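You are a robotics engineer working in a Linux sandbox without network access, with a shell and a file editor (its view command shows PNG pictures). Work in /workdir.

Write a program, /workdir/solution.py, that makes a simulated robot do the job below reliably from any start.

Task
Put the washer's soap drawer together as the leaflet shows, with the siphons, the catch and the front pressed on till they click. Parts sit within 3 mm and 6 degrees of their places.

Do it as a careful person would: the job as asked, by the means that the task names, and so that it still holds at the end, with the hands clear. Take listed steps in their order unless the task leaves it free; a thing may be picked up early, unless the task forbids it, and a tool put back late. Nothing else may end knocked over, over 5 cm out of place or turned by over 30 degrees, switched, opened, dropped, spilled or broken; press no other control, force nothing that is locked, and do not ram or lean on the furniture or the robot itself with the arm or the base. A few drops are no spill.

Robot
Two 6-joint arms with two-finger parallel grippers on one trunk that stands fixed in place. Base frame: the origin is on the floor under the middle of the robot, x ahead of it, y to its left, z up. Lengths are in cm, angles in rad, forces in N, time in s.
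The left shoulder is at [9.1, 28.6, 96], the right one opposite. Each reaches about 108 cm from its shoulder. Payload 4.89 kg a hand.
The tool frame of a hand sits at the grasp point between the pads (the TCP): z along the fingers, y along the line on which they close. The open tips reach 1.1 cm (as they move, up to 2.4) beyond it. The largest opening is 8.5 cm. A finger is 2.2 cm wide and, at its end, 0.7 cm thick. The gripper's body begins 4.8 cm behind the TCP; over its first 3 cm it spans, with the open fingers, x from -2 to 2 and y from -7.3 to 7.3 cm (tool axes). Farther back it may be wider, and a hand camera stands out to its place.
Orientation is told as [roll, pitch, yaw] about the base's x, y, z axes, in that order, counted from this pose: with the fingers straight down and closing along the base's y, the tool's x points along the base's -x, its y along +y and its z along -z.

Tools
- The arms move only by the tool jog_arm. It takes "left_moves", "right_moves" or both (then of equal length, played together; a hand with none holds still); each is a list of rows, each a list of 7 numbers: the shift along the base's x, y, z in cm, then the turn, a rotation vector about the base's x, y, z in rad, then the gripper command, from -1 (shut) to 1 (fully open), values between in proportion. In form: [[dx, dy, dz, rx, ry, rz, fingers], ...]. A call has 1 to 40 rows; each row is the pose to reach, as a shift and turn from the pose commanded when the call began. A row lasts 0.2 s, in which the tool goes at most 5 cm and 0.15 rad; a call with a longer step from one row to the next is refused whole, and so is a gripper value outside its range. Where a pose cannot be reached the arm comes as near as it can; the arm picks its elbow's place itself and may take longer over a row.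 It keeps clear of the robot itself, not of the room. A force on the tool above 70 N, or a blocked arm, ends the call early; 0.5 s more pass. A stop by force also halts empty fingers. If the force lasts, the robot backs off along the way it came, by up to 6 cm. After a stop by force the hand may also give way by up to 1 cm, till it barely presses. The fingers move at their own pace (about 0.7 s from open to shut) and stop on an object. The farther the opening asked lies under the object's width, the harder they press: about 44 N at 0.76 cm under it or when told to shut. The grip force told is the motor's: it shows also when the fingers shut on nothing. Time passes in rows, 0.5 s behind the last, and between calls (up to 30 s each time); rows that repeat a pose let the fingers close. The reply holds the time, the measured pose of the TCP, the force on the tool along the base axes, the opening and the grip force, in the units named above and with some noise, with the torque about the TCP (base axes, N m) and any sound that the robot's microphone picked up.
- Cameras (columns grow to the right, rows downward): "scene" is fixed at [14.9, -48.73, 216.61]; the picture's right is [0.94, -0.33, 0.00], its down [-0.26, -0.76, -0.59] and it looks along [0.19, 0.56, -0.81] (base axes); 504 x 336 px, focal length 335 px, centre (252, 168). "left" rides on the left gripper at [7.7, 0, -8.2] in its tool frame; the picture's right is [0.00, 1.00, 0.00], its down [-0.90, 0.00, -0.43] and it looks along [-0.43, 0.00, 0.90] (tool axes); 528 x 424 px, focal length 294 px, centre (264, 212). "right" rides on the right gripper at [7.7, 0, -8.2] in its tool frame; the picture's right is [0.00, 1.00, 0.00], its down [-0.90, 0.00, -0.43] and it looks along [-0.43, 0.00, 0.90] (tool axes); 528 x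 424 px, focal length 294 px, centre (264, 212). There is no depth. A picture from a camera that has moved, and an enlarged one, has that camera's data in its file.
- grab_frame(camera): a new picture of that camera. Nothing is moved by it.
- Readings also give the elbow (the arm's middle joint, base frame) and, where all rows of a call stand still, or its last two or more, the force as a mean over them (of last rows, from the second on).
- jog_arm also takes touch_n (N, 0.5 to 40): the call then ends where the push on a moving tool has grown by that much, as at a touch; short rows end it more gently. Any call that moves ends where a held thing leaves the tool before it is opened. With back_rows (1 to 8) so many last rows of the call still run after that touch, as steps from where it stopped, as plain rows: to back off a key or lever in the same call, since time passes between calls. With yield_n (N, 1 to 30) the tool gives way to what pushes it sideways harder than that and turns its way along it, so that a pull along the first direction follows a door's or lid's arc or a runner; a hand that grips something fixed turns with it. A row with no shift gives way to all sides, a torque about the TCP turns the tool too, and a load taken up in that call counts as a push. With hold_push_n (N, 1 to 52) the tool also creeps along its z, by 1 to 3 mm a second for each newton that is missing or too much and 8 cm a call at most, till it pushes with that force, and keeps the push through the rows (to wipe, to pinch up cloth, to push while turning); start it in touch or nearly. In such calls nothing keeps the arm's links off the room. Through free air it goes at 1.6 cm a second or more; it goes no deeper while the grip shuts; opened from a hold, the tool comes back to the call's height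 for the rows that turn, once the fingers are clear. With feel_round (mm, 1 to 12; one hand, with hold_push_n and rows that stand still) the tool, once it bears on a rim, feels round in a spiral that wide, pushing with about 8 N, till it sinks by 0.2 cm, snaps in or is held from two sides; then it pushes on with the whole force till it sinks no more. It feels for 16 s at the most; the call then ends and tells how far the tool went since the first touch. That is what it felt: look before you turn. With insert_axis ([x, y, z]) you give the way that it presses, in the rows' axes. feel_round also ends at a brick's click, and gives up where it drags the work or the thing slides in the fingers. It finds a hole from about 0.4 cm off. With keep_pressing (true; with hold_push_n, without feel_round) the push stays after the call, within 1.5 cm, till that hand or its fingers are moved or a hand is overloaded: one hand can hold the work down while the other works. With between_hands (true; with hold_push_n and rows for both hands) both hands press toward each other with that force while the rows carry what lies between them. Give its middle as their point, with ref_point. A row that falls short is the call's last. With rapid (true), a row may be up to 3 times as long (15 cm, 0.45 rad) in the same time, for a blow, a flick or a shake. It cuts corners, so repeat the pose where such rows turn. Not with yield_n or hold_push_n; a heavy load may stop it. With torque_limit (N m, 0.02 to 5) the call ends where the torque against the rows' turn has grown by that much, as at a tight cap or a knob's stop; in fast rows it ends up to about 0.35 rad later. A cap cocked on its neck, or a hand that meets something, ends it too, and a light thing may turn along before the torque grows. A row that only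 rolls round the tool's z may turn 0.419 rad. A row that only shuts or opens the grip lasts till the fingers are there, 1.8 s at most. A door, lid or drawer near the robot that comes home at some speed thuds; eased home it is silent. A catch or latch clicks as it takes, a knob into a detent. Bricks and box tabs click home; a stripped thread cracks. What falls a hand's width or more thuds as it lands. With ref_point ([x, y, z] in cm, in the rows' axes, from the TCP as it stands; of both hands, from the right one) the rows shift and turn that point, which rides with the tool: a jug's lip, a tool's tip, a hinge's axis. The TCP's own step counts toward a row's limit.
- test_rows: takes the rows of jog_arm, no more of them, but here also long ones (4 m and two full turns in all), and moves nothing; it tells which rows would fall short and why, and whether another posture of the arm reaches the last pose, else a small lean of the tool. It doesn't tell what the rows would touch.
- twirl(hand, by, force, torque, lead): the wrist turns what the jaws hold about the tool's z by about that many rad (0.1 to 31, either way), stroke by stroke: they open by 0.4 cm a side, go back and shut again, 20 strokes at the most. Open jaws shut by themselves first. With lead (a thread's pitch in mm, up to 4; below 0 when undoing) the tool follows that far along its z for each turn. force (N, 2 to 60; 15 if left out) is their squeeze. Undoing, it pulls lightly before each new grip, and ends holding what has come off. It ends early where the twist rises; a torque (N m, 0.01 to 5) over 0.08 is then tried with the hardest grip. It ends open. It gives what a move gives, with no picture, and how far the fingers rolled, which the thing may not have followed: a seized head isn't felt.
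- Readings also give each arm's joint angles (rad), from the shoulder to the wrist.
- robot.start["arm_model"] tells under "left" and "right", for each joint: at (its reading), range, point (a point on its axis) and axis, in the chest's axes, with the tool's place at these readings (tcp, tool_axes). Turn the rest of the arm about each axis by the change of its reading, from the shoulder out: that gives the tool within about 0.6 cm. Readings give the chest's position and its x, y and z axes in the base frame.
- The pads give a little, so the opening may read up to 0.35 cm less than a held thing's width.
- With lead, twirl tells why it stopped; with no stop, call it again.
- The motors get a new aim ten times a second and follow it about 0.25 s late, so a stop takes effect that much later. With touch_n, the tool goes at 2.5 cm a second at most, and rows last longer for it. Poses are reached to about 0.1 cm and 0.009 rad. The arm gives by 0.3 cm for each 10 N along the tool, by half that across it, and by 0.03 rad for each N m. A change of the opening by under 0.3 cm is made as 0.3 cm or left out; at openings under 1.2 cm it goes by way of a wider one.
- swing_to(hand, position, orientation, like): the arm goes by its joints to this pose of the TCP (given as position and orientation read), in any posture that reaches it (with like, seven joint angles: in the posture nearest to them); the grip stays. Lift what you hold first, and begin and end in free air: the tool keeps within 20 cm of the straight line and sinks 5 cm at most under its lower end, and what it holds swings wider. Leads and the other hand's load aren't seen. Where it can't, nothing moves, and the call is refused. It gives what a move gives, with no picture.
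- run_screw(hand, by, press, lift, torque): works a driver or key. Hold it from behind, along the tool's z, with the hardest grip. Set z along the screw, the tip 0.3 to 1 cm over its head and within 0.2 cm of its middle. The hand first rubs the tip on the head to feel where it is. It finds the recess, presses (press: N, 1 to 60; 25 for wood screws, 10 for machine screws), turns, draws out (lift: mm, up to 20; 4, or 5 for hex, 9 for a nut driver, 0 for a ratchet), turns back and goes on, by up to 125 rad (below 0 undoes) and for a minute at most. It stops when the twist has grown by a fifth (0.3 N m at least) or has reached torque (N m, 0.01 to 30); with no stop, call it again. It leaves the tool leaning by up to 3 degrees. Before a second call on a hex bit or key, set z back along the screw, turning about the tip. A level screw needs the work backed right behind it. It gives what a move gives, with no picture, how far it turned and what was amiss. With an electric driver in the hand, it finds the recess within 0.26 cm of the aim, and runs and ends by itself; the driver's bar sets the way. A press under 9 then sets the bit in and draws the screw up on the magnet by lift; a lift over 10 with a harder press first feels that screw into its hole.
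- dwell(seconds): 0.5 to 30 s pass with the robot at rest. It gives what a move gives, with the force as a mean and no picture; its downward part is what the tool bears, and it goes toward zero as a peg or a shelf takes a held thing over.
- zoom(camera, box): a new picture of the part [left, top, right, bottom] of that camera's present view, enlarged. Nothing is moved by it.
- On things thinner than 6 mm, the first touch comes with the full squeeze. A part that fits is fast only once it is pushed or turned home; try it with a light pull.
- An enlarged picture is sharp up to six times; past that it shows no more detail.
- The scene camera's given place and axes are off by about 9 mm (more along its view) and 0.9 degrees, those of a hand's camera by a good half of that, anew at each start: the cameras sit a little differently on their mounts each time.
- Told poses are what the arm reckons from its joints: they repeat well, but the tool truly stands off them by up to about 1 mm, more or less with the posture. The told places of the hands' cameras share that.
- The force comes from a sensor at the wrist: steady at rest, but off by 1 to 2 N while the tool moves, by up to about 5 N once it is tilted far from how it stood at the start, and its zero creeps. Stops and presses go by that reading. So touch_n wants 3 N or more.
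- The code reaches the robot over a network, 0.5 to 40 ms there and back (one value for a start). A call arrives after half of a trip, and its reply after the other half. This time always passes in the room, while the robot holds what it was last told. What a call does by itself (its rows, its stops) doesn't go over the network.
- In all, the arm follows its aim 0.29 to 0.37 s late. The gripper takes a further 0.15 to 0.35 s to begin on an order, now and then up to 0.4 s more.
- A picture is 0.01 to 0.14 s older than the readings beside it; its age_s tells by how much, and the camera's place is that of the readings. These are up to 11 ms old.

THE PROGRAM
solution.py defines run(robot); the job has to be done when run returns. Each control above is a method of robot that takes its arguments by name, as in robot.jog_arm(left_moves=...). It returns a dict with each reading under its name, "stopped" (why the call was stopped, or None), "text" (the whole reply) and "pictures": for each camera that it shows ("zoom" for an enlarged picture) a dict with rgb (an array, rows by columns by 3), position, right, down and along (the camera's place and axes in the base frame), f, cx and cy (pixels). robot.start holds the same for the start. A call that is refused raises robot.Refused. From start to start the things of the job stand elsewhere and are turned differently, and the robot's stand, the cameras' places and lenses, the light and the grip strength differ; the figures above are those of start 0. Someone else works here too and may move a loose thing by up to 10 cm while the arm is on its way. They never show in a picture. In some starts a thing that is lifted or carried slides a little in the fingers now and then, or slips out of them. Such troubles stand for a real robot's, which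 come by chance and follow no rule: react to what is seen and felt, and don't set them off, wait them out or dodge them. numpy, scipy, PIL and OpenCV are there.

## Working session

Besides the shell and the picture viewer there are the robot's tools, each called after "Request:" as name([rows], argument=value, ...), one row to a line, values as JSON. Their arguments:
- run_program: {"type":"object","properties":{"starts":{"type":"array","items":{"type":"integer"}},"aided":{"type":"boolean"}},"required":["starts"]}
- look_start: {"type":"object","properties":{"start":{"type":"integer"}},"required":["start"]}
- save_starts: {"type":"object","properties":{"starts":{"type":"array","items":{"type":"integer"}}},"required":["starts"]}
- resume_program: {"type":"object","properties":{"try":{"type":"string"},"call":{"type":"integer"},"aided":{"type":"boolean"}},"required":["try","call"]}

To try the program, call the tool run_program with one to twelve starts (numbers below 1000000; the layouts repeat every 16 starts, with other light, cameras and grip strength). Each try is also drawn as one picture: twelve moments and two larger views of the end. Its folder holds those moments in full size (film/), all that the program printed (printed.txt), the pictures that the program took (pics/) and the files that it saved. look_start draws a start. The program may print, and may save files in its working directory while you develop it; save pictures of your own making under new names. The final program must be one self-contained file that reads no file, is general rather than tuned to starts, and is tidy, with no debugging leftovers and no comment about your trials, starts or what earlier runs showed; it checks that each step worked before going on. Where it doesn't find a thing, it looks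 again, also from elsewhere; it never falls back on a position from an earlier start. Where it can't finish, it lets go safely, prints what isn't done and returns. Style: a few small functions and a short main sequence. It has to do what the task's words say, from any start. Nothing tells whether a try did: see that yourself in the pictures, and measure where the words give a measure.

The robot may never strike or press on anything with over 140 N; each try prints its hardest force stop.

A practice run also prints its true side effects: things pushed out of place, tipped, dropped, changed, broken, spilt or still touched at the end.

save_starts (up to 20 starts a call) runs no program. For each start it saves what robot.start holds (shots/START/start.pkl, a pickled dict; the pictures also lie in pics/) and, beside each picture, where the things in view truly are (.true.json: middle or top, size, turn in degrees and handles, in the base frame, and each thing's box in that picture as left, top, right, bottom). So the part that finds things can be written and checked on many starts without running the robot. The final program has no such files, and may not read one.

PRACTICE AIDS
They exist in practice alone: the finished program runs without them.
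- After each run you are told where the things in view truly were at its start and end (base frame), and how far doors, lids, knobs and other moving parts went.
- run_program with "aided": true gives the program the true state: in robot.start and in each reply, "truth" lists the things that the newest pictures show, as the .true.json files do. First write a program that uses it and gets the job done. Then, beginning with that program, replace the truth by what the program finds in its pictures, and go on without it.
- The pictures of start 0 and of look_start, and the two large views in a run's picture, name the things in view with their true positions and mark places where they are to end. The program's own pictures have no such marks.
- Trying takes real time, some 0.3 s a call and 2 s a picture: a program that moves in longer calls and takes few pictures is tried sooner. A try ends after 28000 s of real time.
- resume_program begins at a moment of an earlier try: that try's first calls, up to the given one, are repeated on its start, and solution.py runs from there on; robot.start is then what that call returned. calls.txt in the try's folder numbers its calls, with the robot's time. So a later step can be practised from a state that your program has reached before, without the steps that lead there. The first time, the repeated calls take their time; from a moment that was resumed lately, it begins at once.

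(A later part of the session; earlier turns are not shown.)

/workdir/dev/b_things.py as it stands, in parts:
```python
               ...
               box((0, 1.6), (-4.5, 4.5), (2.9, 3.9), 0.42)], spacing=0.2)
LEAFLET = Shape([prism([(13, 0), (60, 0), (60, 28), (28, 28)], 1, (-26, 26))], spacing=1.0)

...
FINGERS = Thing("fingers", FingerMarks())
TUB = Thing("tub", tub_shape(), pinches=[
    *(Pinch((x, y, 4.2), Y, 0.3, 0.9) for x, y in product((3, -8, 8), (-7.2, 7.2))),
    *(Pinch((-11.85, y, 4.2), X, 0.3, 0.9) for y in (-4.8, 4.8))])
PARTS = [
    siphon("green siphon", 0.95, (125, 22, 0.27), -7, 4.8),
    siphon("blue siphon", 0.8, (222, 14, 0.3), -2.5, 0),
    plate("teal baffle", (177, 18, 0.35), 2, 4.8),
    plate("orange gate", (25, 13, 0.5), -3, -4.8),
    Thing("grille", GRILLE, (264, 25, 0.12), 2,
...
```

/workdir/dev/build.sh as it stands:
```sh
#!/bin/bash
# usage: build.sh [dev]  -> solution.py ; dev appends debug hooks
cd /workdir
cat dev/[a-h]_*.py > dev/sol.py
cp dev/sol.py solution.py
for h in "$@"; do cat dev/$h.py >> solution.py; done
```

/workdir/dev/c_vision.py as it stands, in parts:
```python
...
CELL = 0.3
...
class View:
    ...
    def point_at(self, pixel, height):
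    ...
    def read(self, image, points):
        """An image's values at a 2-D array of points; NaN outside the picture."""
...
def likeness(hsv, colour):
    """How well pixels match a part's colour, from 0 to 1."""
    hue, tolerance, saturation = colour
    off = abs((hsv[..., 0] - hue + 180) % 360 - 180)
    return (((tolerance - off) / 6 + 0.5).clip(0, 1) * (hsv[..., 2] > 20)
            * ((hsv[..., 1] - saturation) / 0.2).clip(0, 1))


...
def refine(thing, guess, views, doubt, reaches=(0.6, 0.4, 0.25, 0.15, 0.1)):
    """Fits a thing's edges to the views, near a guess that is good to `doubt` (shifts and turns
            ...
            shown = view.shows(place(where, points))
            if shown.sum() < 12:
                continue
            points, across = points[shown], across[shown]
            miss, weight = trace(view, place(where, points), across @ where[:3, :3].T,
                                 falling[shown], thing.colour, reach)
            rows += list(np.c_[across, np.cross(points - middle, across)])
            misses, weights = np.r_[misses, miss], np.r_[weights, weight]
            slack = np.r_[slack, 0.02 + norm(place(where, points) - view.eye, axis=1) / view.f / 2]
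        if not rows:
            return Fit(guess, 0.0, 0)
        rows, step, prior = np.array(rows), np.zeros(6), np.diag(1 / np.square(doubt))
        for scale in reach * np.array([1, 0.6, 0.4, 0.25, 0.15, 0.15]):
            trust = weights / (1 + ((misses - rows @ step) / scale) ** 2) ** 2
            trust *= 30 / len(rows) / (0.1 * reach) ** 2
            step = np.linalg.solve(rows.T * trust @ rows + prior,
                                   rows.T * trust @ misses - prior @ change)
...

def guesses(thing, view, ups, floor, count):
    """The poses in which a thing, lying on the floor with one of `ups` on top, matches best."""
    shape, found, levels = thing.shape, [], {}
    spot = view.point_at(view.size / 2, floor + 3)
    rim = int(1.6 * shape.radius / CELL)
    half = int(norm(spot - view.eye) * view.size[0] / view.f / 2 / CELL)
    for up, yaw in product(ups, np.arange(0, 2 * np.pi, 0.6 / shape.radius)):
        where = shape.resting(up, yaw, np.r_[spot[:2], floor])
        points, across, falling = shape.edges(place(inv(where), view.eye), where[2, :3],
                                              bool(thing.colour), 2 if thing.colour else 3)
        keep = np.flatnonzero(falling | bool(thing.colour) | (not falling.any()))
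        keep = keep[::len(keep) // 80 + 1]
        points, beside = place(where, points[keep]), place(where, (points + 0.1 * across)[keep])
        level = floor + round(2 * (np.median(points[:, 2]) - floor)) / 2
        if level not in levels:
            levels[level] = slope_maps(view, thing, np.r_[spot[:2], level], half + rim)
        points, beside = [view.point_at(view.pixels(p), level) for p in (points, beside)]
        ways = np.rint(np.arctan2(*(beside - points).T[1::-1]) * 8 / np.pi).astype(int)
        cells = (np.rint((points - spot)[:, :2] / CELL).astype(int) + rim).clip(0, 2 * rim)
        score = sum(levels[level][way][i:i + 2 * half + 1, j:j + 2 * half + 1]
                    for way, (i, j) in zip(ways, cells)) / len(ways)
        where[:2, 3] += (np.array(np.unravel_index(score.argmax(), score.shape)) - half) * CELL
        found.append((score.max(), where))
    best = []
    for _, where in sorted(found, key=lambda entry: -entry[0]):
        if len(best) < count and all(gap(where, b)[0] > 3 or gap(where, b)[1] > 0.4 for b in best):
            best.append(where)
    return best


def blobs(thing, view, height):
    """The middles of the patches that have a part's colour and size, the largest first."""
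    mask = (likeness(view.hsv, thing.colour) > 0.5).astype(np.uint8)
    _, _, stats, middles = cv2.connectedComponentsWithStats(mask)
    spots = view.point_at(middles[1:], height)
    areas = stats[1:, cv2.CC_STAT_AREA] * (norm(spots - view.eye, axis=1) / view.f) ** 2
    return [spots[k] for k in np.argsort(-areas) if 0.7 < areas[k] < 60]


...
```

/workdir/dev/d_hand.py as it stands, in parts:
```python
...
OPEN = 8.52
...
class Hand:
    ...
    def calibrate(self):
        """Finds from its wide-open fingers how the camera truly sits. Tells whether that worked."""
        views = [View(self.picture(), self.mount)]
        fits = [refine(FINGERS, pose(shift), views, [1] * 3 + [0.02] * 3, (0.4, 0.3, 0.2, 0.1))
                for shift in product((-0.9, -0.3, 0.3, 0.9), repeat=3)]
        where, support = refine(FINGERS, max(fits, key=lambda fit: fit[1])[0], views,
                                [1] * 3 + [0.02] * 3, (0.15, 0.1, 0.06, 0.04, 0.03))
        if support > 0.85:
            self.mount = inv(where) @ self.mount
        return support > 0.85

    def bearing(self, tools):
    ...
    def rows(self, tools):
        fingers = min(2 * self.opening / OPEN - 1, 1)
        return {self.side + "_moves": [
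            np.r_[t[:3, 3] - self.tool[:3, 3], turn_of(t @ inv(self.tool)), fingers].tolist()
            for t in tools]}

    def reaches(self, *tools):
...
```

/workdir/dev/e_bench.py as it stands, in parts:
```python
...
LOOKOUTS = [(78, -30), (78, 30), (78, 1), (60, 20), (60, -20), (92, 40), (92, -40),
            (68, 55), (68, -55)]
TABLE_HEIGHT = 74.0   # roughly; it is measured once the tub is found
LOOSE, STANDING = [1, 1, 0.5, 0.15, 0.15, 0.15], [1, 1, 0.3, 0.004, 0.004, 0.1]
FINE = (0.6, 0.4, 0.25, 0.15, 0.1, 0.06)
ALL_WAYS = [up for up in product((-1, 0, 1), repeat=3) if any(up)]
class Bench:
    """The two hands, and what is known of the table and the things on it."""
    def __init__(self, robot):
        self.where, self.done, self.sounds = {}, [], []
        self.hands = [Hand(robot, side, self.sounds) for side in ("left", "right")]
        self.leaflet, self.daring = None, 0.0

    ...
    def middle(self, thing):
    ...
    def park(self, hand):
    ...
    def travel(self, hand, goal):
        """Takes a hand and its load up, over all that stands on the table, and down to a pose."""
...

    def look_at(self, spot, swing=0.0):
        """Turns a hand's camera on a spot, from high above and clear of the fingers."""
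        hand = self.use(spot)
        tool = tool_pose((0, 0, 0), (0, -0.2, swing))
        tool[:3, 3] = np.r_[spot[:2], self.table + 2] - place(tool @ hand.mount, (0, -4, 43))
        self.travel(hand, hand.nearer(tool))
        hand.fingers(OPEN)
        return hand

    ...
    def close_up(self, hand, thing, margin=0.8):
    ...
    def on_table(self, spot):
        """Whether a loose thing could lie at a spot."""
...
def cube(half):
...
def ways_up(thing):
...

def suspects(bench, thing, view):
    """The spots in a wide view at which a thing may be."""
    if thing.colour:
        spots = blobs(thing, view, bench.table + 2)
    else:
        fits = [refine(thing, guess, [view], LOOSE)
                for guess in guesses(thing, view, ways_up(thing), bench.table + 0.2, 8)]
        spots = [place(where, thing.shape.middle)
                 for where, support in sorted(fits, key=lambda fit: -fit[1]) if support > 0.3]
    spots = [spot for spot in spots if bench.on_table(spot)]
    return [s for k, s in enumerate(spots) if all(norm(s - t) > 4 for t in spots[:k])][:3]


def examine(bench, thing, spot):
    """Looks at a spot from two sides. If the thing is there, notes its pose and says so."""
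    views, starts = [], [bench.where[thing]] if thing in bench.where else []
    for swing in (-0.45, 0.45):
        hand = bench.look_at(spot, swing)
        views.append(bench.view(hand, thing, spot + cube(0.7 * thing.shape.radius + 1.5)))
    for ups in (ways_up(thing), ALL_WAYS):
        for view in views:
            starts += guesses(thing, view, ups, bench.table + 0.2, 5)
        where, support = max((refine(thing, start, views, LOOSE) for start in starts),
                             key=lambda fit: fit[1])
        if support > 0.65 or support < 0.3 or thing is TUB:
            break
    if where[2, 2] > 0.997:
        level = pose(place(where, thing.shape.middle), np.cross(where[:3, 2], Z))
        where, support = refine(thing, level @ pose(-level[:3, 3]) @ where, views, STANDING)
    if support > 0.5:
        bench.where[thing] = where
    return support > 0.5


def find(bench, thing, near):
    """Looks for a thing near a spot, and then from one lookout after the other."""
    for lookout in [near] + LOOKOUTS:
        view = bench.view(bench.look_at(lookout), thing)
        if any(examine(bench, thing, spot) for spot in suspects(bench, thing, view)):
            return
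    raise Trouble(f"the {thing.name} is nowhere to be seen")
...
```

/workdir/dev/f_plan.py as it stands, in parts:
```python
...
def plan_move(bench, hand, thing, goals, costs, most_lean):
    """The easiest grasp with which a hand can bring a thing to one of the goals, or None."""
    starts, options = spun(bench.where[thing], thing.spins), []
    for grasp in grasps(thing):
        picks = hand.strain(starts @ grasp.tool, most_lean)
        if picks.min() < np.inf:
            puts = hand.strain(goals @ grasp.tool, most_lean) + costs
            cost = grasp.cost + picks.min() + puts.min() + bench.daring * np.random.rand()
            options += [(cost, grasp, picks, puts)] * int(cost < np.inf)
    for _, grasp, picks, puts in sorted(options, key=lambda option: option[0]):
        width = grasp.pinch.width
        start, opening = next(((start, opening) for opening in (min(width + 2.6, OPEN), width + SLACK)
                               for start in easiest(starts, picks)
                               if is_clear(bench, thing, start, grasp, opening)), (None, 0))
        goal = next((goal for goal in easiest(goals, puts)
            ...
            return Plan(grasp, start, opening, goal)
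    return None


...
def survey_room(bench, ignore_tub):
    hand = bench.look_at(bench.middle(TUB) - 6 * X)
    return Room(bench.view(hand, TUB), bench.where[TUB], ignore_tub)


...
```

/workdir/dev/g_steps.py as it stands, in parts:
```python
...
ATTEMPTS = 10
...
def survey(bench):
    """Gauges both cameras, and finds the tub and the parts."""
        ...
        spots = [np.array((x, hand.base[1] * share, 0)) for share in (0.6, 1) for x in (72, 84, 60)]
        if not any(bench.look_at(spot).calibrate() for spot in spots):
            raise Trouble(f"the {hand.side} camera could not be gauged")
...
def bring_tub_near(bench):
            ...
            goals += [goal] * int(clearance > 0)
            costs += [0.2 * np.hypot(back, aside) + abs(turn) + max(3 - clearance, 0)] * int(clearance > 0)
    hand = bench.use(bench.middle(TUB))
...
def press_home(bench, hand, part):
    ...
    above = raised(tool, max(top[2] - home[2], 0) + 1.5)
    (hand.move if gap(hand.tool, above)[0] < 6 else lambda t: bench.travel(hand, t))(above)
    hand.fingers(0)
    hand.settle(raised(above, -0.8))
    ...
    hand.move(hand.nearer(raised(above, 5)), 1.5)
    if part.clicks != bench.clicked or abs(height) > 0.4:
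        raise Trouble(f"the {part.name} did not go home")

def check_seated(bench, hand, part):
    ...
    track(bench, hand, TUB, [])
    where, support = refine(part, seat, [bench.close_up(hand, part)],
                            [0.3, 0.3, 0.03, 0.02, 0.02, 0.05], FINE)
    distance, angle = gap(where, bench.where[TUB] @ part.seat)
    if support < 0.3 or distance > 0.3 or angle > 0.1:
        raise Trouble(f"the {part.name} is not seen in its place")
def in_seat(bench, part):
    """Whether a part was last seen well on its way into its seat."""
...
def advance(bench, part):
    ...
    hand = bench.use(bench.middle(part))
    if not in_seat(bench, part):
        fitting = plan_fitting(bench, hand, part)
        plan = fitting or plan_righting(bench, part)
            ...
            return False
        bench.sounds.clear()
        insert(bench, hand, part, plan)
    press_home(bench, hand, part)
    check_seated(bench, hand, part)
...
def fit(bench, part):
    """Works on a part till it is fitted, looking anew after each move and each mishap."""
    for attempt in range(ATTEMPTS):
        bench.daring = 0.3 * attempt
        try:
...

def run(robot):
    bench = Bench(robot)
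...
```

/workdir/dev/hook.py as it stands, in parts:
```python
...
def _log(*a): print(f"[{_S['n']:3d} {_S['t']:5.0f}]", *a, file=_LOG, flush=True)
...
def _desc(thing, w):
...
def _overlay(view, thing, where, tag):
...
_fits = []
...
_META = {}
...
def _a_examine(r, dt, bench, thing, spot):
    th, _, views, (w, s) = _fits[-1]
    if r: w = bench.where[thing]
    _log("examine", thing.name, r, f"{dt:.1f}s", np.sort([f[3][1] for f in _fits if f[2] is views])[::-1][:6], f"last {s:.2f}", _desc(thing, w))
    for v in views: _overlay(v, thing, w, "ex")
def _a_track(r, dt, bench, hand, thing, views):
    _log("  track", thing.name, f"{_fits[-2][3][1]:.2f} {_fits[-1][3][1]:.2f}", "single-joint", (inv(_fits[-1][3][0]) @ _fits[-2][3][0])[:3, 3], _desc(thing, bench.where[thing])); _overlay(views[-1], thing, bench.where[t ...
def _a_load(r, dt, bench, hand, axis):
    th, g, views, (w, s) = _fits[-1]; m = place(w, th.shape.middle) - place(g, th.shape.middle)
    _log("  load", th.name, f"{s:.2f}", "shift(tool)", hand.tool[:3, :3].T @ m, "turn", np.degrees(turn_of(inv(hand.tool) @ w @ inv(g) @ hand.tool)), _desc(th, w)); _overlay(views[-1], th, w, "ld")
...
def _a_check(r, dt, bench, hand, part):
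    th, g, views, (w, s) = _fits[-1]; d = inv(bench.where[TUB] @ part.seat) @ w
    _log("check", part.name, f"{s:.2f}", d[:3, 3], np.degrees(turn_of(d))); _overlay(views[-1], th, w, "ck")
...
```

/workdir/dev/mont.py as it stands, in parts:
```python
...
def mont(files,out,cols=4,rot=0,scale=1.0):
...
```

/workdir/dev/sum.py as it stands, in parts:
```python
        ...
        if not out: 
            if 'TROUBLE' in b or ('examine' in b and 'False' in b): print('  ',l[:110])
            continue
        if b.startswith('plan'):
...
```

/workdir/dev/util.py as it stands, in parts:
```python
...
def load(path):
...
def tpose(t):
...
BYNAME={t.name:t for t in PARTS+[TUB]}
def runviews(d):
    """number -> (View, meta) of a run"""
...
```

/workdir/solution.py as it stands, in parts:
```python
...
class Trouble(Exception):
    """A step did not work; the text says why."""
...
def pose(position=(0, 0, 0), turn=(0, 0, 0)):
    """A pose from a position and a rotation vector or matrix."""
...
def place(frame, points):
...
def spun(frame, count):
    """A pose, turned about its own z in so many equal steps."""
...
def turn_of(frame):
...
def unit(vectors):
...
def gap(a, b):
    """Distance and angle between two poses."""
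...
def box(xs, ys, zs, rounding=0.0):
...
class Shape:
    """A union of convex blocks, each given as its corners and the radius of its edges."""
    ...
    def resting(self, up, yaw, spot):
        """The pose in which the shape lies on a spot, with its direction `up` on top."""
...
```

```bash
cd /workdir/dev && python3 - <<'EOF'
def sub(f,*pairs):
    s=open(f).read()
    for a,b in zip(pairs[::2],pairs[1::2]):
        assert s.count(a)==1,(f,a,s.count(a)); s=s.replace(a,b)
    open(f,'w').write(s)
sub('b_things.py','''LEAFLET = Shape(''','''GUIDES = Shape([box((x - 0.6, x + 0.6), (y - 0.55, y + 0.55), (0.4, 4.6))
                for x, y in ((2, 2.4), (2, 7.2), (-3, -2.4), (-3, -7.2))])   # the plates' ribs
LEAFLET = Shape(''')
sub('c_vision.py','''    """How well pixels match a part's colour, from 0 to 1."""
    hue, tolerance, saturation = colour
    off = abs((hsv[..., 0] - hue + 180) % 360 - 180)
    return (((tolerance - off) / 6 + 0.5).clip(0, 1) * (hsv[..., 2] > 20)
            * ((hsv[..., 1] - saturation) / 0.2).clip(0, 1))
''','''    """How well pixels match a part's colour, from 0 to 1. In glare a colour turns paler, and
    toward yellow, cyan or magenta."""
    hue, tolerance, saturation = colour
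    glare = 0.3 * ((hsv[..., 2] - 235) / 15).clip(0, 1)
    drift = glare * np.clip(60 - hue % 120, -20, 40)
    off = abs((hsv[..., 0] - hue - drift + 180) % 360 - 180) - abs(drift)
    return (((tolerance - off) / 6 + 0.5).clip(0, 1) * (hsv[..., 2] > 20)
            * ((hsv[..., 1] - saturation * (1 - glare)) / 0.2).clip(0, 1))
''',
'''0.02 + norm(place(where, points) - view.eye, axis=1) / view.f / 2]''','''0.02 + 0.6 * norm(place(where, points) - view.eye, axis=1) / view.f]''',
'''def guesses(thing, view, ups, floor, count):
    """The poses in which a thing, lying on the floor with one of `ups` on top, matches best."""
    shape, found, levels = thing.shape, [], {}
    spot = view.point_at(view.size / 2, floor + 3)
    rim = int(1.6 * shape.radius / CELL)
    half = int(norm(spot - view.eye) * view.size[0] / view.f / 2 / CELL)
''','''def guesses(thing, view, ups, spot, span, count):
    """The poses that match best, of a thing that lies within `span` of a spot and on its level,
    with one of `ups` on top."""
    shape, found, levels, floor = thing.shape, [], {}, spot[2]
    rim, half = int(1.6 * shape.radius / CELL), int(span / CELL)
''',
'''shape.resting(up, yaw, np.r_[spot[:2], floor])''','''shape.resting(up, yaw, spot)''',
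'''def blobs(thing, view, height):''','''def weigh(thing, where, views):
    """The evidence for a pose: the edge points seen, less those missed. Also the share seen."""
    fits = [refine(thing, where, [view], [0.3] * 3 + [0.01] * 3, (0.25, 0.15, 0.1)) for view in views]
    seen = sum(fit.support * fit.count for fit in fits)
    count = max(sum(fit.count for fit in fits), 40 * thing.shape.radius)
    return 2 * seen - count, seen / count


def blobs(thing, view, height):''')
sub('d_hand.py','''        fingers = min(2 * self.opening / OPEN - 1, 1)
        return {self.side + "_moves": [
            np.r_[t[:3, 3] - self.tool[:3, 3], turn_of(t @ inv(self.tool)), fingers].tolist()
            for t in tools]}
''','''        rows, turn = [], np.zeros(3)
        for tool in tools:
            short = turn_of(tool @ inv(self.tool))
            turn = min(short, short - 2 * np.pi * unit(short), key=lambda way: norm(way - turn))
            rows.append([*(tool - self.tool)[:3, 3], *turn, min(2 * self.opening / OPEN - 1, 1)])
        return {self.side + "_moves": np.array(rows).tolist()}
''',
'''        where, support = refine(FINGERS, max(fits, key=lambda fit: fit[1])[0], views,
                                [1] * 3 + [0.02] * 3, (0.15, 0.1, 0.06, 0.04, 0.03))
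        if support > 0.85:
            self.mount = inv(where) @ self.mount
        return support > 0.85
''','''        best = refine(FINGERS, max(fits, key=lambda fit: fit.support).pose, views,
                      [1] * 3 + [0.02] * 3, (0.15, 0.1, 0.06, 0.04, 0.03))
        if best.support > 0.85:
            self.mount = inv(best.pose) @ self.mount
        return best.support > 0.85
''')
s=open('e_bench.py').read()
a=s.index('def suspects'); 
s=s[:a]+'''def suspects(bench, thing, view):
    """The spots in a wide view at which a thing may be."""
    if thing.colour:
        spots = blobs(thing, view, bench.table + 2)
    else:
        centre = view.point_at(view.size / 2, bench.table + 0.2)
        fits = [refine(thing, guess, [view], LOOSE)
                for guess in guesses(thing, view, ways_up(thing), centre, 32, 8)]
        fits.sort(key=lambda fit: (0.3 - fit.support) * fit.count)
        spots = [place(fit.pose, thing.shape.middle) for fit in fits if fit.support > 0.3]
    spots = [spot for spot in spots if bench.on_table(spot)]
    return [s for k, s in enumerate(spots) if all(norm(s - t) > 4 for t in spots[:k])][:3]


def recognise(thing, views, spot, table):
    """The pose near a spot that explains the views best, or None. The thing is first taken to
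    rest on the table; if that fits badly, to lean on something or to lie on top of it."""
    evidence, support, best = -np.inf, 0, None
    for ups, lift in [(ways_up(thing), 0.2), (ALL_WAYS, 0.2), (ALL_WAYS, 2.4), (ALL_WAYS, 4.6)]:
        for view in views:
            for guess in guesses(thing, view, ups, np.r_[spot[:2], table + lift], 6, 5):
                where = refine(thing, guess, views, LOOSE).pose
                if place(where, thing.shape.corners)[:, 2].min() > table - 1:
                    evidence, support, best = max((evidence, support, best),
                                                  (*weigh(thing, where, views), where),
                                                  key=lambda entry: entry[0])
        if support > 0.55 or thing is TUB:
            break
    if support > 0.45 and best[2, 2] > 0.997:
        level = pose(place(best, thing.shape.middle), np.cross(best[:3, 2], Z))
        return refine(thing, level @ pose(-level[:3, 3]) @ best, views, STANDING).pose
    return best if support > 0.45 else None


def examine(bench, thing, spot):
    """Looks at a spot from three sides. If the thing is there, notes its pose and says so."""
    corners = spot + cube(0.7 * thing.shape.radius + 2)
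    views = [bench.view(bench.look_at(spot, swing, pitch), thing, corners)
             for swing, pitch in ((-0.55, ASLANT), (0, STEEP), (0.55, ASLANT))]
    where = recognise(thing, views, spot, bench.table)
    if where is not None:
        bench.where[thing] = where
    return where is not None


def find(bench, thing, near):
    """Looks for a thing near a spot, and then from one lookout after the other."""
    for lookout in [near] + LOOKOUTS:
        view = bench.view(bench.look_at(lookout), thing)
        if any(examine(bench, thing, spot) for spot in suspects(bench, thing, view)):
            return
    raise Trouble(f"the {thing.name} is nowhere to be seen")


def track(bench, hand, thing, views):
    """Adds a close view of a thing at rest to `views`, and fits the thing to them all."""
    views.append(bench.close_up(hand, thing))
    doubt = STANDING if bench.where[thing][2, 2] > 0.999 else LOOSE
    if refine(thing, bench.where[thing], views[-1:], doubt).support < 0.35:
        raise Trouble(f"the {thing.name} is not where it was")
    bench.where[thing] = refine(thing, bench.where[thing], views, doubt, FINE).pose


def track_load(bench, hand, axis):
    """Measures anew how the load sits in the fingers, which close along an axis of it."""
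    view, across = bench.close_up(hand, hand.load), 1 - axis
    doubt = np.r_[0.01 + 0.1 * across, 0.003 + 0.03 * axis]
    fit = refine(hand.load, hand.tool @ hand.grip, [view], doubt, FINE)
    if fit.support < 0.3:
        raise Trouble(f"the {hand.load.name} has shifted in the fingers")
    hand.grip = inv(hand.tool) @ fit.pose
'''
open('e_bench.py','w').write(s)
sub('e_bench.py','''    def look_at(self, spot, swing=0.0):''','''    def look_at(self, spot, swing=0.0, pitch=STEEP):''',
'''(0, -0.2, swing))''','''(0, pitch, swing))''',
'''LOOSE, STANDING =''','''STEEP, ASLANT = 0.2, -0.25   # the tool's pitch for a look from above and from the side
LOOSE, STANDING =''',
'''self.leaflet, self.daring = None, 0.0''','''self.leaflet, self.daring, self.jammed = None, 0.0, False''')
sub('f_plan.py','''    starts, options = spun(bench.where[thing], thing.spins), []''','''    starts, options = spun(bench.where[thing], thing.spins if thing.spins > 2 else 1), []''',
'''bench.look_at(bench.middle(TUB) - 6 * X)''','''bench.look_at(bench.middle(TUB) - 6 * X, pitch=ASLANT)''')
sub('g_steps.py','''bench.look_at(spot).calibrate()''','''bench.look_at(spot, pitch=ASLANT).calibrate()''',
'''+ abs(turn) +''','''+ 3 * abs(turn) +''',
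'''    (hand.move if gap(hand.tool, above)[0] < 6 else lambda t: bench.travel(hand, t))(above)
''','''    bench.travel(hand, above)
''',
'''    if part.clicks != bench.clicked or abs(height) > 0.4:
        raise''','''    bench.jammed = (part.clicks and not bench.clicked) or abs(height) > 0.4
    if bench.jammed:
        raise''',
'''    where, support = refine(part, seat, [bench.close_up(hand, part)],
                            [0.3, 0.3, 0.03, 0.02, 0.02, 0.05], FINE)
    distance, angle = gap(where, bench.where[TUB] @ part.seat)
    if support < 0.3 or distance > 0.3 or angle > 0.1:''','''    view = bench.close_up(hand, part)
    view.blockers.append((GUIDES, bench.where[TUB]))
    fit = refine(part, seat, [view], [0.3, 0.3, 0.03, 0.02, 0.02, 0.05], FINE[1:])
    distance, angle = gap(fit.pose, bench.where[TUB] @ part.seat)
    if fit.support < 0.3 or distance > 0.3 or angle > 0.1:''',
'''    if not in_seat(bench, part):
''','''    if not bench.clicked and (bench.jammed or not in_seat(bench, part)):
''',
'''        bench.sounds.clear()
        insert''','''        insert''',
'''    for attempt in range(ATTEMPTS):
''','''    bench.sounds.clear()
    for attempt in range(ATTEMPTS):
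''')
s=open('g_steps.py').read()
s=s[:s.index('def run(robot)')]+'''def assemble(bench):
    survey(bench)
    for part in PARTS:
        fit(bench, part)


def withdraw(bench):
    for hand in bench.hands:
        bench.park(hand)


def run(robot):
    bench = Bench(robot)
    for stage in (assemble, empty_hands, withdraw):
        try:
            stage(bench)
        except (Trouble, robot.Refused) as trouble:
            print(f"Stopped: {trouble}")
    missing = [part.name for part in PARTS if part not in bench.done]
    print("Not fitted: " + ", ".join(missing) if missing else "The drawer is put together.")
'''
open('g_steps.py','w').write(s)
sub('hook.py','''    th, _, views, (w, s) = _fits[-1]
    if r: w = bench.where[thing]
    _log("examine", thing.name, r, f"{dt:.1f}s", np.sort([f[3][1] for f in _fits if f[2] is views])[::-1][:6], f"last {s:.2f}", _desc(thing, w))
    for v in views: _overlay(v, thing, w, "ex")
''','''    _W.sort(key=lambda e: -e[0][0]); (ev, s), w, views = _W[0] if _W else ((0, 0), np.eye(4), [])
    other = next((e[0] for e in _W if min(gap(e[1], t)[0] + 5 * gap(e[1], t)[1] for t in spun(w, thing.spins)) > 2), (0, 0)); _W.clear()
    if r: w = bench.where[thing]
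    _log("examine", thing.name, r, f"{dt:.1f}s", f"ev {ev:.0f} vs {other[0]:.0f} last {s:.2f}", _desc(thing, w))
    for v in views: _overlay(v, thing, w, "ex"); _META[v.n].update(tag="ex", spot=spot)
_W = []; _weigh = weigh
def weigh(thing, where, views):
    r = _weigh(thing, where, views); _W.append((r, where, views)); return r
''','''th, g, views, (w, s) = _fits[-1]; m =''','''th, g, views, (w, s, _) = _fits[-1]; m =''','''th, g, views, (w, s) = _fits[-1]; d =''','''th, g, views, (w, s, _) = _fits[-1]; d =''')
sub('sum.py','''            if 'TROUBLE' in b or ('examine' in b and 'False' in b): print('  ',l[:110])
''','''            if 'TROUBLE' in b: print('  ',l[:110])
            if b.startswith('examine'): m=re.search(r'(True|False) (\\S+) ev (\\S+) vs (\\S+) last (\\S+)',b); print(f"{b[8:11]}{'' if m[1]=='True' else '-FAIL'} {m[3]}/{m[4]}/{m[5][-2:]}"+(f' ({m[2]})' if float(m[2][:-1])>8 else ''),end='\\n' if 'front' in b and m[1]=='True' else ' | ')
''')
EOF
cd .. && dev/build.sh hook && python3 -c "import ast;ast.parse(open('solution.py').read())" && cd dev && cat > v1.py <<'EOF'
from util import *
import multiprocessing as mp
def pairs(d):
    M,V=runviews(d); ns=sorted(M); T=M[ns[-1]]['truth']
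    for k,n in zip(ns,ns[1:]):
        m=M[n]
        if m.get('tag') in('true','false') and M[k].get('spot') is m['spot']: yield BYNAME[m['thing']],m,[V(k),V(n)],tpose(T[m['thing']])
def job(d):
    out=[]; W=[]; ow=sol.weigh
    def wg(*a): r=ow(*a); W.append(r); return r
    sol.weigh=wg
    for th,m,views,tp in pairs(d):
        W.clear(); t=time.time(); w=sol.recognise(th,views,m['spot'],74.); ok=w is not None and any(gap(w,t)[0]<1.2 and gap(w,t)[1]<.2 for t in spun(tp,th.spins))
        b=max(W,default=(0,0)); out.append(f"{th.name[:3]}{m['tag'][0]} {'OK' if ok else 'none' if w is None else 'WRONG'} {b[1]*100:.0f} {time.time()-t:.0f}s")
    sol.weigh=ow
    return d[-2:]+' '+' | '.join(out)
if __name__=='__main__':
    with mp.Pool(2) as p:
        for r in p.imap(job,sys.argv[1:]): print(r,flush=True)
EOF
OMP_NUM_THREADS=1 python3 v1.py ../runs/017_* 2>&1 | tail -30
```

```text
64 tubt OK 93 2s | gret OK 98 1s | bluf none 3 6s | blut OK 99 1s | teat OK 59 1s | orat OK 73 1s | grit OK 95 1s | catt OK 100 1s | frof none 44 35s | frot OK 91 3s
65 tubt OK 92 2s | gret OK 98 0s | bluf none 0 5s | blut OK 93 1s | teat OK 77 1s | orat OK 79 1s | grit OK 99 1s | catt OK 99 1s | frot OK 91 3s
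66 tubt OK 80 2s | gret OK 94 1s | bluf none 0 6s | blut OK 96 1s | teat OK 60 1s | orat OK 81 1s | grit OK 100 1s | catt OK 99 1s | frot OK 92 3s
67 tubt OK 90 2s | gret OK 99 0s | bluf none 0 5s | blut OK 99 1s | teat OK 78 1s | orat OK 77 1s | grit OK 96 1s | catf WRONG 56 4s | catt OK 100 1s | frot OK 91 3s
68 tubt OK 68 2s | gret OK 75 1s | bluf none 24 6s | blut OK 97 1s | teat OK 55 7s | orat OK 76 1s | grit OK 99 1s | catt OK 98 1s | frof none 31 38s | frot OK 74 3s
69 tubt OK 92 2s | gret OK 99 1s | bluf none 0 6s | blut OK 98 1s | teat OK 60 1s | orat OK 68 1s | grit OK 99 1s | catt OK 99 1s | frof WRONG 54 37s | frot OK 79 3s
70 tubt OK 91 2s | gret OK 99 1s | bluf none 6 6s | blut OK 100 1s | teat OK 69 1s | orat OK 71 1s | grit OK 99 1s | catt OK 99 1s | frot OK 96 3s
71 tubt OK 89 2s | gret OK 87 1s | bluf none 11 6s | blut OK 96 1s | teat OK 62 1s | orat OK 79 1s | grit OK 100 1s | catt OK 100 1s | frot OK 96 3s
```

```bash
cd /workdir/dev && cat > edit.py <<'EOF'
def sub(f,*pairs):
    s=open('/workdir/dev/'+f).read()
    for a,b in zip(pairs[::2],pairs[1::2]):
        assert s.count(a)==1,(f,a,s.count(a)); s=s.replace(a,b)
    open('/workdir/dev/'+f,'w').write(s)
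def subdef(f,name,text):
    """replace a top-level def"""
    import re
    s=open('/workdir/dev/'+f).read(); m=re.search(r'^def '+name+r'\(.*?(?=^\n\n\S|\Z)',s,re.S|re.M); assert m,name
    open('/workdir/dev/'+f,'w').write(s[:m.start()]+text+s[m.end():])
EOF
python3 - <<'EOF'
from edit import *
subdef('e_bench.py','recognise','''def recognise(thing, views, spot, table):
    """The pose near a spot that explains the views best, or None. The thing is first taken to
    rest on the table; if that fits badly, to lean on something or to lie on top of it."""
    resting = None
    for ups, lift in [(ways_up(thing), 0.2), (ALL_WAYS, 0.2), (ALL_WAYS, 2.4), (ALL_WAYS, 4.6)]:
        poses = [refine(thing, guess, views, LOOSE).pose for view in views
                 for guess in guesses(thing, view, ups, np.r_[spot[:2], table + lift], 6, 5)]
        _, support, best = max(((*weigh(thing, where, views), where) for where in poses
                                if place(where, thing.shape.corners)[:, 2].min() > table - 1),
                               key=lambda entry: entry[0], default=(0, 0, None))
        if support > 0.7:
            return best
        if support > 0.5 and ups is not ALL_WAYS:
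            resting = best
        if thing is TUB:
            break
    return resting
''')
subdef('e_bench.py','examine','''def examine(bench, thing, spot):
    """Looks at a spot from three sides. If the thing is there, notes its pose and says so."""
    corners = spot + cube(0.7 * thing.shape.radius + 2)
    views = [bench.view(bench.look_at(spot, swing, pitch), thing, corners)
             for swing, pitch in ((-0.55, ASLANT), (0, STEEP), (0.55, ASLANT))]
    where = recognise(thing, views, spot, bench.table)
    if where is None:
        return False
    if where[2, 2] > 0.997:
        level = pose(place(where, thing.shape.middle), np.cross(where[:3, 2], Z))
        where = refine(thing, level @ pose(-level[:3, 3]) @ where, views, STANDING).pose
    bench.where[thing] = where
    return True
''')
EOF
cd .. && dev/build.sh hook && sed -n '/^def recognise/,/^def find/p' solution.py | tail -22 | head -5
```

```text
            resting = best
        if thing is TUB:
            break
    return resting
```

Request:
run_program(starts=[72,73,74], aided=true)

```text
start 72: the program ran to its end; ended at 883 s after 491 calls; force stops 0; side effects: none; picture: runs/018_start72/film.png
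truly, at the start (base frame, cm): dispenser drawer tub middle [80.1, 3.5, 76.5], turned -76.0 degrees; orange gate middle [82.9, 37.7, 77.3], turned -111.0 degrees; teal baffle middle [79.4, 28.4, 77.3], turned -111.0 degrees; softener grille middle [68.6, -24.0, 75.7], turned -90.0 degrees; blue siphon middle [72.1, 41.8, 77.1], turned -111.0 degrees; green siphon middle [68.6, 32.4, 77.1], turned -111.0 degrees; release catch middle [68.5, -34.3, 75.2], turned -90.0 degrees; drawer front middle [78.5, -29.0, 77.8], turned 180.0 degrees; siphon tray middle [75.5, 35.1, 74.9], turned -111.0 degrees; drawer front tray middle [73.5, -29.0, 74.7], turned -90.0 degrees
truly, at the end (base frame, cm): dispenser drawer tub middle [79.8, 1.6, 76.5], turned -76.0 degrees; orange gate middle [74.4, 3.7, 77.3], turned -76.0 degrees; teal baffle middle [84.8, 1.2, 77.3], turned -76.0 degrees; softener grille middle [81.9, -6.5, 78.9], turned -76.0 degrees; blue siphon middle [79.1, 4.4, 77.1], turned -118.0 degrees; green siphon middle [82.7, 9.9, 77.1], turned -122.0 degrees; release catch middle [76.0, -33.4, 75.2], turned -75.0 degrees; drawer front middle [78.5, -29.0, 77.8], turned 180.0 degrees; siphon tray middle [75.5, 35.1, 74.9], turned -111.0 degrees; drawer front tray middle [73.5, -29.0, 74.7], turned -90.0 degrees
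catch: the catch is not where it was
catch: the catch cannot be gripped as it lies
catch: the catch cannot be gripped as it lies
catch: the catch cannot be gripped as it lies
catch: the catch cannot be gripped as it lies
catch: the catch cannot be gripped as it lies
catch: the catch cannot be gripped as it lies
catch: the catch cannot be gripped as it lies
catch: the catch cannot be gripped as it lies
catch: the catch cannot be gripped as it lies
Stopped: the catch could not be fitted
Not fitted: catch, front

start 73: the program ran to its end; ended at 682 s after 439 calls; force stops 0; side effects: none; picture: runs/018_start73/film.png
truly, at the start (base frame, cm): dispenser drawer tub middle [84.1, 3.4, 76.5], turned -101.0 degrees; orange gate middle [82.9, 40.6, 77.3], turned -77.0 degrees; teal baffle middle [85.2, 30.9, 77.3], turned -77.0 degrees; softener grille middle [73.4, -22.2, 75.7], turned -91.0 degrees; blue siphon middle [71.7, 38.0, 77.1], turned -77.0 degrees; green siphon middle [74.0, 28.2, 77.1], turned -77.0 degrees; release catch middle [73.2, -32.5, 75.2], turned -91.0 degrees; drawer front middle [83.2, -27.4, 77.8], turned 179.0 degrees; siphon tray middle [78.2, 34.4, 74.9], turned -77.0 degrees; drawer front tray middle [78.3, -27.3, 74.7], turned -91.0 degrees
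truly, at the end (base frame, cm): dispenser drawer tub middle [77.5, -0.6, 76.5], turned -101.0 degrees; orange gate middle [73.4, 3.7, 77.3], turned -101.0 degrees; teal baffle middle [81.9, -3.1, 77.3], turned -101.0 degrees; softener grille middle [75.9, -8.7, 78.9], turned -101.0 degrees; blue siphon middle [78.1, 2.2, 77.1], turned -97.0 degrees; green siphon middle [83.6, 5.7, 77.1], turned -91.0 degrees; release catch middle [79.2, 8.0, 78.6], turned -101.0 degrees; drawer front middle [75.0, -13.6, 77.4], turned -101.0 degrees; siphon tray middle [78.2, 34.4, 74.9], turned -77.0 degrees; drawer front tray middle [78.3, -27.3, 74.7], turned -91.0 degrees
The drawer is put together.

start 74: the program ran to its end; ended at 666 s after 454 calls; force stops 0; side effects: none; picture: runs/018_start74/film.png
truly, at the start (base frame, cm): dispenser drawer tub middle [74.0, 1.6, 76.5], turned -103.0 degrees; orange gate middle [73.0, 40.3, 77.3], turned -116.0 degrees; teal baffle middle [68.6, 31.3, 77.3], turned -116.0 degrees; softener grille middle [64.7, -23.3, 75.7], turned -99.0 degrees; blue siphon middle [62.7, 45.4, 77.1], turned -116.0 degrees; green siphon middle [58.2, 36.4, 77.1], turned -116.0 degrees; release catch middle [63.0, -33.4, 75.2], turned -99.0 degrees; drawer front middle [73.7, -29.8, 77.8], turned 171.0 degrees; siphon tray middle [65.4, 38.5, 74.9], turned -116.0 degrees; drawer front tray middle [68.8, -29.0, 74.7], turned -99.0 degrees
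truly, at the end (base frame, cm): dispenser drawer tub middle [74.0, 1.3, 76.5], turned -104.0 degrees; orange gate middle [70.2, 5.7, 77.3], turned -104.0 degrees; teal baffle middle [78.3, -1.3, 77.3], turned -104.0 degrees; softener grille middle [72.1, -6.7, 78.9], turned -104.0 degrees; blue siphon middle [74.7, 4.1, 77.1], turned -162.0 degrees; green siphon middle [80.4, 7.4, 77.1], turned -137.0 degrees; release catch middle [76.1, 9.9, 78.6], turned -104.0 degrees; drawer front middle [70.9, -11.5, 77.4], turned -104.0 degrees; siphon tray middle [65.4, 38.5, 74.9], turned -116.0 degrees; drawer front tray middle [68.8, -29.0, 74.7], turned -99.0 degrees
catch: the catch is not where it was
The drawer is put together.
```

```bash
cd /workdir && python3 dev/sum.py runs/018_* | cut -c1-200 | awk '!/NOPLAN NOPLAN/ || c++<2'; grep -h "examine catch" runs/018_start72/log.txt | head -3 | cut -c1-200; f=$(ls runs/018_start72/ov/*catch_ex.jpg | sed -n 4,6p); python3 dev/mont.py /tmp/m.png 3 0 1 $f
```

```text
== runs/018_start72
tub 3115/1852/87 | gre 312/0/99 | blu-FAIL -118/-118/00 (9.8s) | blu 250/0/99 | tea 117/-152/62 (10.9s) | ora 210/-278/73 | gri 526/-134/00 | cat 378/125/99 | fro 1024/708/88
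80 green : TUB p0,0,-76>0,0,-76 c0.00 T93 T93 T86 ex85 p0,0,-10>0,0,-20 c0.00 t83 t79 t57 | L96(+0.04,-0.07,-0) T89 L94(+0.00,-0.01,+0) T91 i 20 30 40*snap T92 ck60[0.01,0.00,-0.02]
141 blue s: p0,0,-5>0,0,-20 c0.00 t68 t90 t50 | L94(+0.00,-0.01,+0) T86 L94(+0.02,-0.03,-0) T93 i 20 30*snap T96 ck65[-0.00,-0.02,0.01]
176 teal b: p0,0,-110>0,0,-76 c0.00 t47 t58 t60 | L72(+0.13,+0.21,+1) T98 L73(+0.01,+0.04,-1) T99 i 8 T99 ck94[0.02,-0.12,-0.03]
219 orange: p0,0,-110>0,0,-76 c0.00 t62 t61 t60 | L78(+0.16,+0.50,-2) T96 L75(-0.02,-0.04,+1) T87 i 8 T95 ck98[-0.01,-0.00,-0.03]
260 grille: p0,0,0>0,0,14 c0.30 t00 t00 t00 | L00(+0.01,-0.07,-1) T93 L96(+0.00,+0.01,-0) T87 i 8 T89 ck91[-0.01,0.02,0.02]
293 catch: p0,0,90>0,0,104 c0.00 t97 !!299 track the catch is not where it was ex78 ex96
319 catch: NOPLAN NOPLAN !!323 advance the catch cannot be gripped as it lies ex84 ex96
340 catch: NOPLAN NOPLAN !!344 advance the catch cannot be gripped as it lies ex87 ex95
== runs/018_start73
tub 3273/2159/90 | gre 239/0/88 | blu-FAIL -95/-113/16 (9.8s) | blu-FAIL -118/-118/00 (9.2s) | blu-FAIL -66/-74/22 (8.9s) | blu-FAIL -72/-86/21 (8.7s) | blu-FAIL -118/-118/00 (8.7s) | blu-FAIL -86/-90
118 green : TUB p0,0,-101>0,0,-101 c0.00 T92 T93 T77 ex83 p0,0,-8>0,0,-22 c0.00 t71 t66 t55 | L94(+0.01,-0.01,-0) T91 L92(+0.04,-0.04,-0) T92 i 20*snap T96 ck55[-0.01,-0.03,0.03]
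191 blue s: p0,0,-2>0,0,-33 c0.00 t62 t70 t47 | L97(+0.08,-0.14,-1) T96 L00(+0.02,-0.02,-0) T95 i 20*snap T95 ck67[-0.01,-0.03,0.03]
233 teal b: p0,0,-77>0,0,-101 c0.00 t51 t55 t52 | L89(+0.13,-0.02,-1) T00 L88(+0.01,-0.01,-0) T00 i 8 T99 ck94[-0.06,0.03,-0.04]
276 orange: p0,0,-77>0,0,-101 c0.00 t65 t64 t61 | L87(+0.15,-0.08,-1) T98 L87(-0.01,+0.02,+0) T95 i 8 T96 ck96[-0.07,-0.04,-0.07]
321 grille: p0,0,89>0,0,79 c0.00 t99 t00 t98 | L00(-0.03,-0.03,+0) T94 L96(+0.00,+0.01,-1) T84 i 8 T97 ck98[-0.01,0.04,-0.02]
356 catch: p0,0,89>0,0,79 c0.00 t94 t99 t94 | L00(-0.01,-0.01,-1) T00 L00(+0.00,-0.01,+0) T99 i 20 30*snap T99 ck95[-0.02,-0.00,-0.02]
395 front: p0,0,-91>0,0,-11 c0.00 t00 t00 t96 | L97(-0.08,-0.03,+0) T94 L96(+0.00,-0.01,+0) T00 i 20*snap T99 ck94[-0.01,-0.02,-0.02]
== runs/018_start74
tub 3026/1798/89 | gre 296/0/97 | blu-FAIL -118/-118/00 (9.9s) | blu 246/0/99 | tea 120/-82/63 (10.9s) | ora 220/-278/74 | gri 520/0/99 | cat 382/143/99 | fro 1119/870/92
80 green : p0,0,-6>0,0,-24 c0.00 t85 t78 t57 | L87(+0.05,-0.02,-1) T91 L83(+0.03,-0.03,-0) T92 i 20 30 40*snap T93 ck61[0.01,-0.01,-0.00]
122 blue s: p0,0,6>0,0,-24 c0.00 t65 t00 t70 | L95(+0.06,-0.07,-1) T95 L95(+0.02,-0.02,-0) T97 i 20 30*snap T99 ck91[-0.01,-0.02,0.02]
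170 teal b: p0,0,-116>0,0,-103 c0.00 t46 t59 t64 | L82(+0.09,+0.04,-2) T00 L80(-0.01,+0.01,+0) T99 i 8 T00 ck93[0.16,-0.00,-0.03]
212 orange: p0,0,64>0,0,76 c0.00 t65 t66 t66 | L91(+0.10,-0.05,-1) T99 L91(-0.01,+0.01,+0) T98 i 8 T98 ck98[0.01,0.04,-0.04]
263 grille: p0,0,81>0,0,76 c0.00 t99 t99 t99 | L00(-0.17,+0.05,+0) T85 L99(+0.01,-0.00,+0) T71 i 8 T94 ck92[0.01,-0.00,-0.01]
308 catch: p0,0,81>0,0,76 c0.00 t99 !!314 track the catch is not where it was ex91 ex94
334 catch: NOPLAN p0,0,-8>0,0,23 c0.75 t95 t96 t98 SETDOWN ex93 ex98
375 catch: p0,0,112>0,0,76 c0.00 t96 t96 t93 | L99(-0.10,-0.00,-1) T00 L99(-0.00,-0.00,+0) T99 i 20*snap T00 ck00[-0.01,-0.02,-0.01]
417 front: p1,0,-99>0,0,-14 c0.00 t00 t97 t96 | L78(-0.09,-0.07,+0) T95 L81(-0.02,-0.01,-0) T00 i 20*snap T99 ck00[-0.01,-0.02,-0.05]
[ 72   134] examine catch True 1.4s ev 378 vs 125 last 0.99 [ 68.51 -34.25  75.18] yaw -90.1 up [0. 0. 1.] ERR [ 0.01  0.05 -0.02] truth yaw -90.0 tilt 0
[319   494] examine catch True 1.8s ev 353 vs 169 last 0.96 [ 75.95 -33.37  75.14] yaw -75.7 up [ 0. -0.  1.] ERR [-0.05  0.03 -0.06] truth yaw -75.0 tilt 0
[340   540] examine catch True 1.7s ev 356 vs 144 last 0.96 [ 76.   -33.35  75.05] yaw -75.6 up [0. 0. 1.] ERR [ 0.    0.05 -0.15] truth yaw -75.0 tilt 0
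```

View /tmp/m.png

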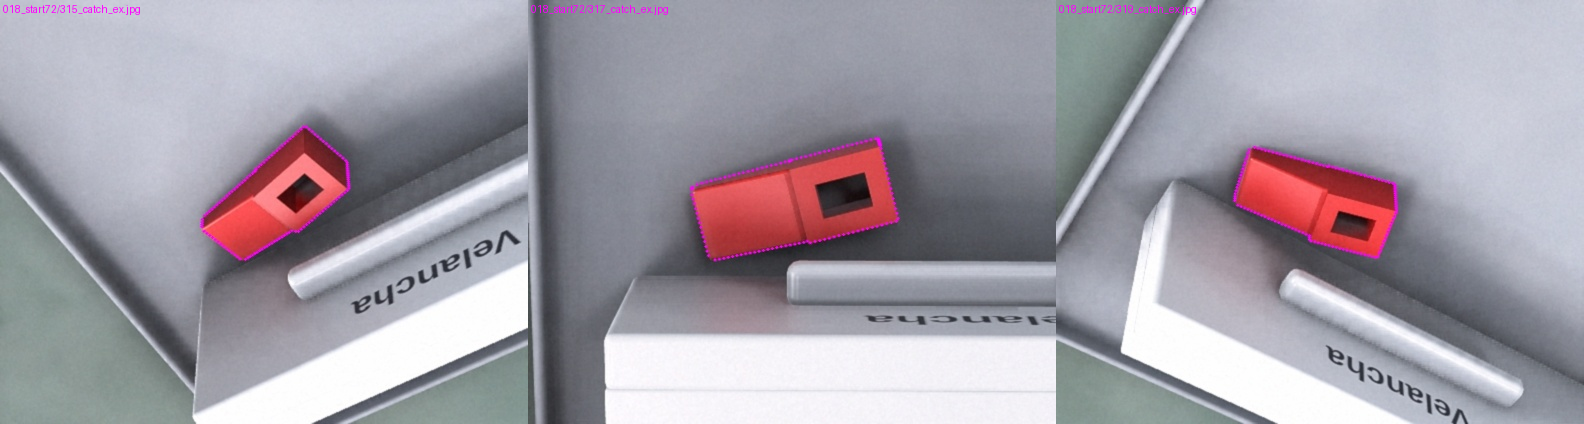

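```bash
cd /workdir/dev && grep -h "suspects blue" ../runs/018_*/log.txt | cut -c1-120; cat > v4.py <<'EOF'
from util import *
ims=[]
for d,th in (('../runs/018_start73','blue siphon'),('../runs/018_start72','blue siphon'),('../runs/018_start73','front'),('../runs/018_start73','teal baffle')):
    M,V=runviews(d); ns=[n for n in sorted(M) if M[n]['thing']==th and 'tag' not in M[n]][:3 if d[-1]=='3' and 'blue' in th else 1]
    for n in ns: ims.append(V(n).rgb.clip(0,255).astype('u1'))
mont(ims,'/tmp/m.png',3)
EOF
python3 v4.py
```

```text
[ 25    46] suspects blue siphon 0.0s [73. 67. 76.] [72. 42. 76.]
[ 25    46] suspects blue siphon 0.0s [78. 66. 76.] [71. 65. 76.] [82. 67. 76.]
[ 46   104] suspects blue siphon 0.0s
[ 49   110] suspects blue siphon 0.0s [80. 67. 76.] [72. 66. 76.] [85. 68. 76.]
[ 69   167] suspects blue siphon 0.0s [72. 38. 76.]
[ 25    48] suspects blue siphon 0.0s [65. 69. 76.] [63. 45. 76.]
```

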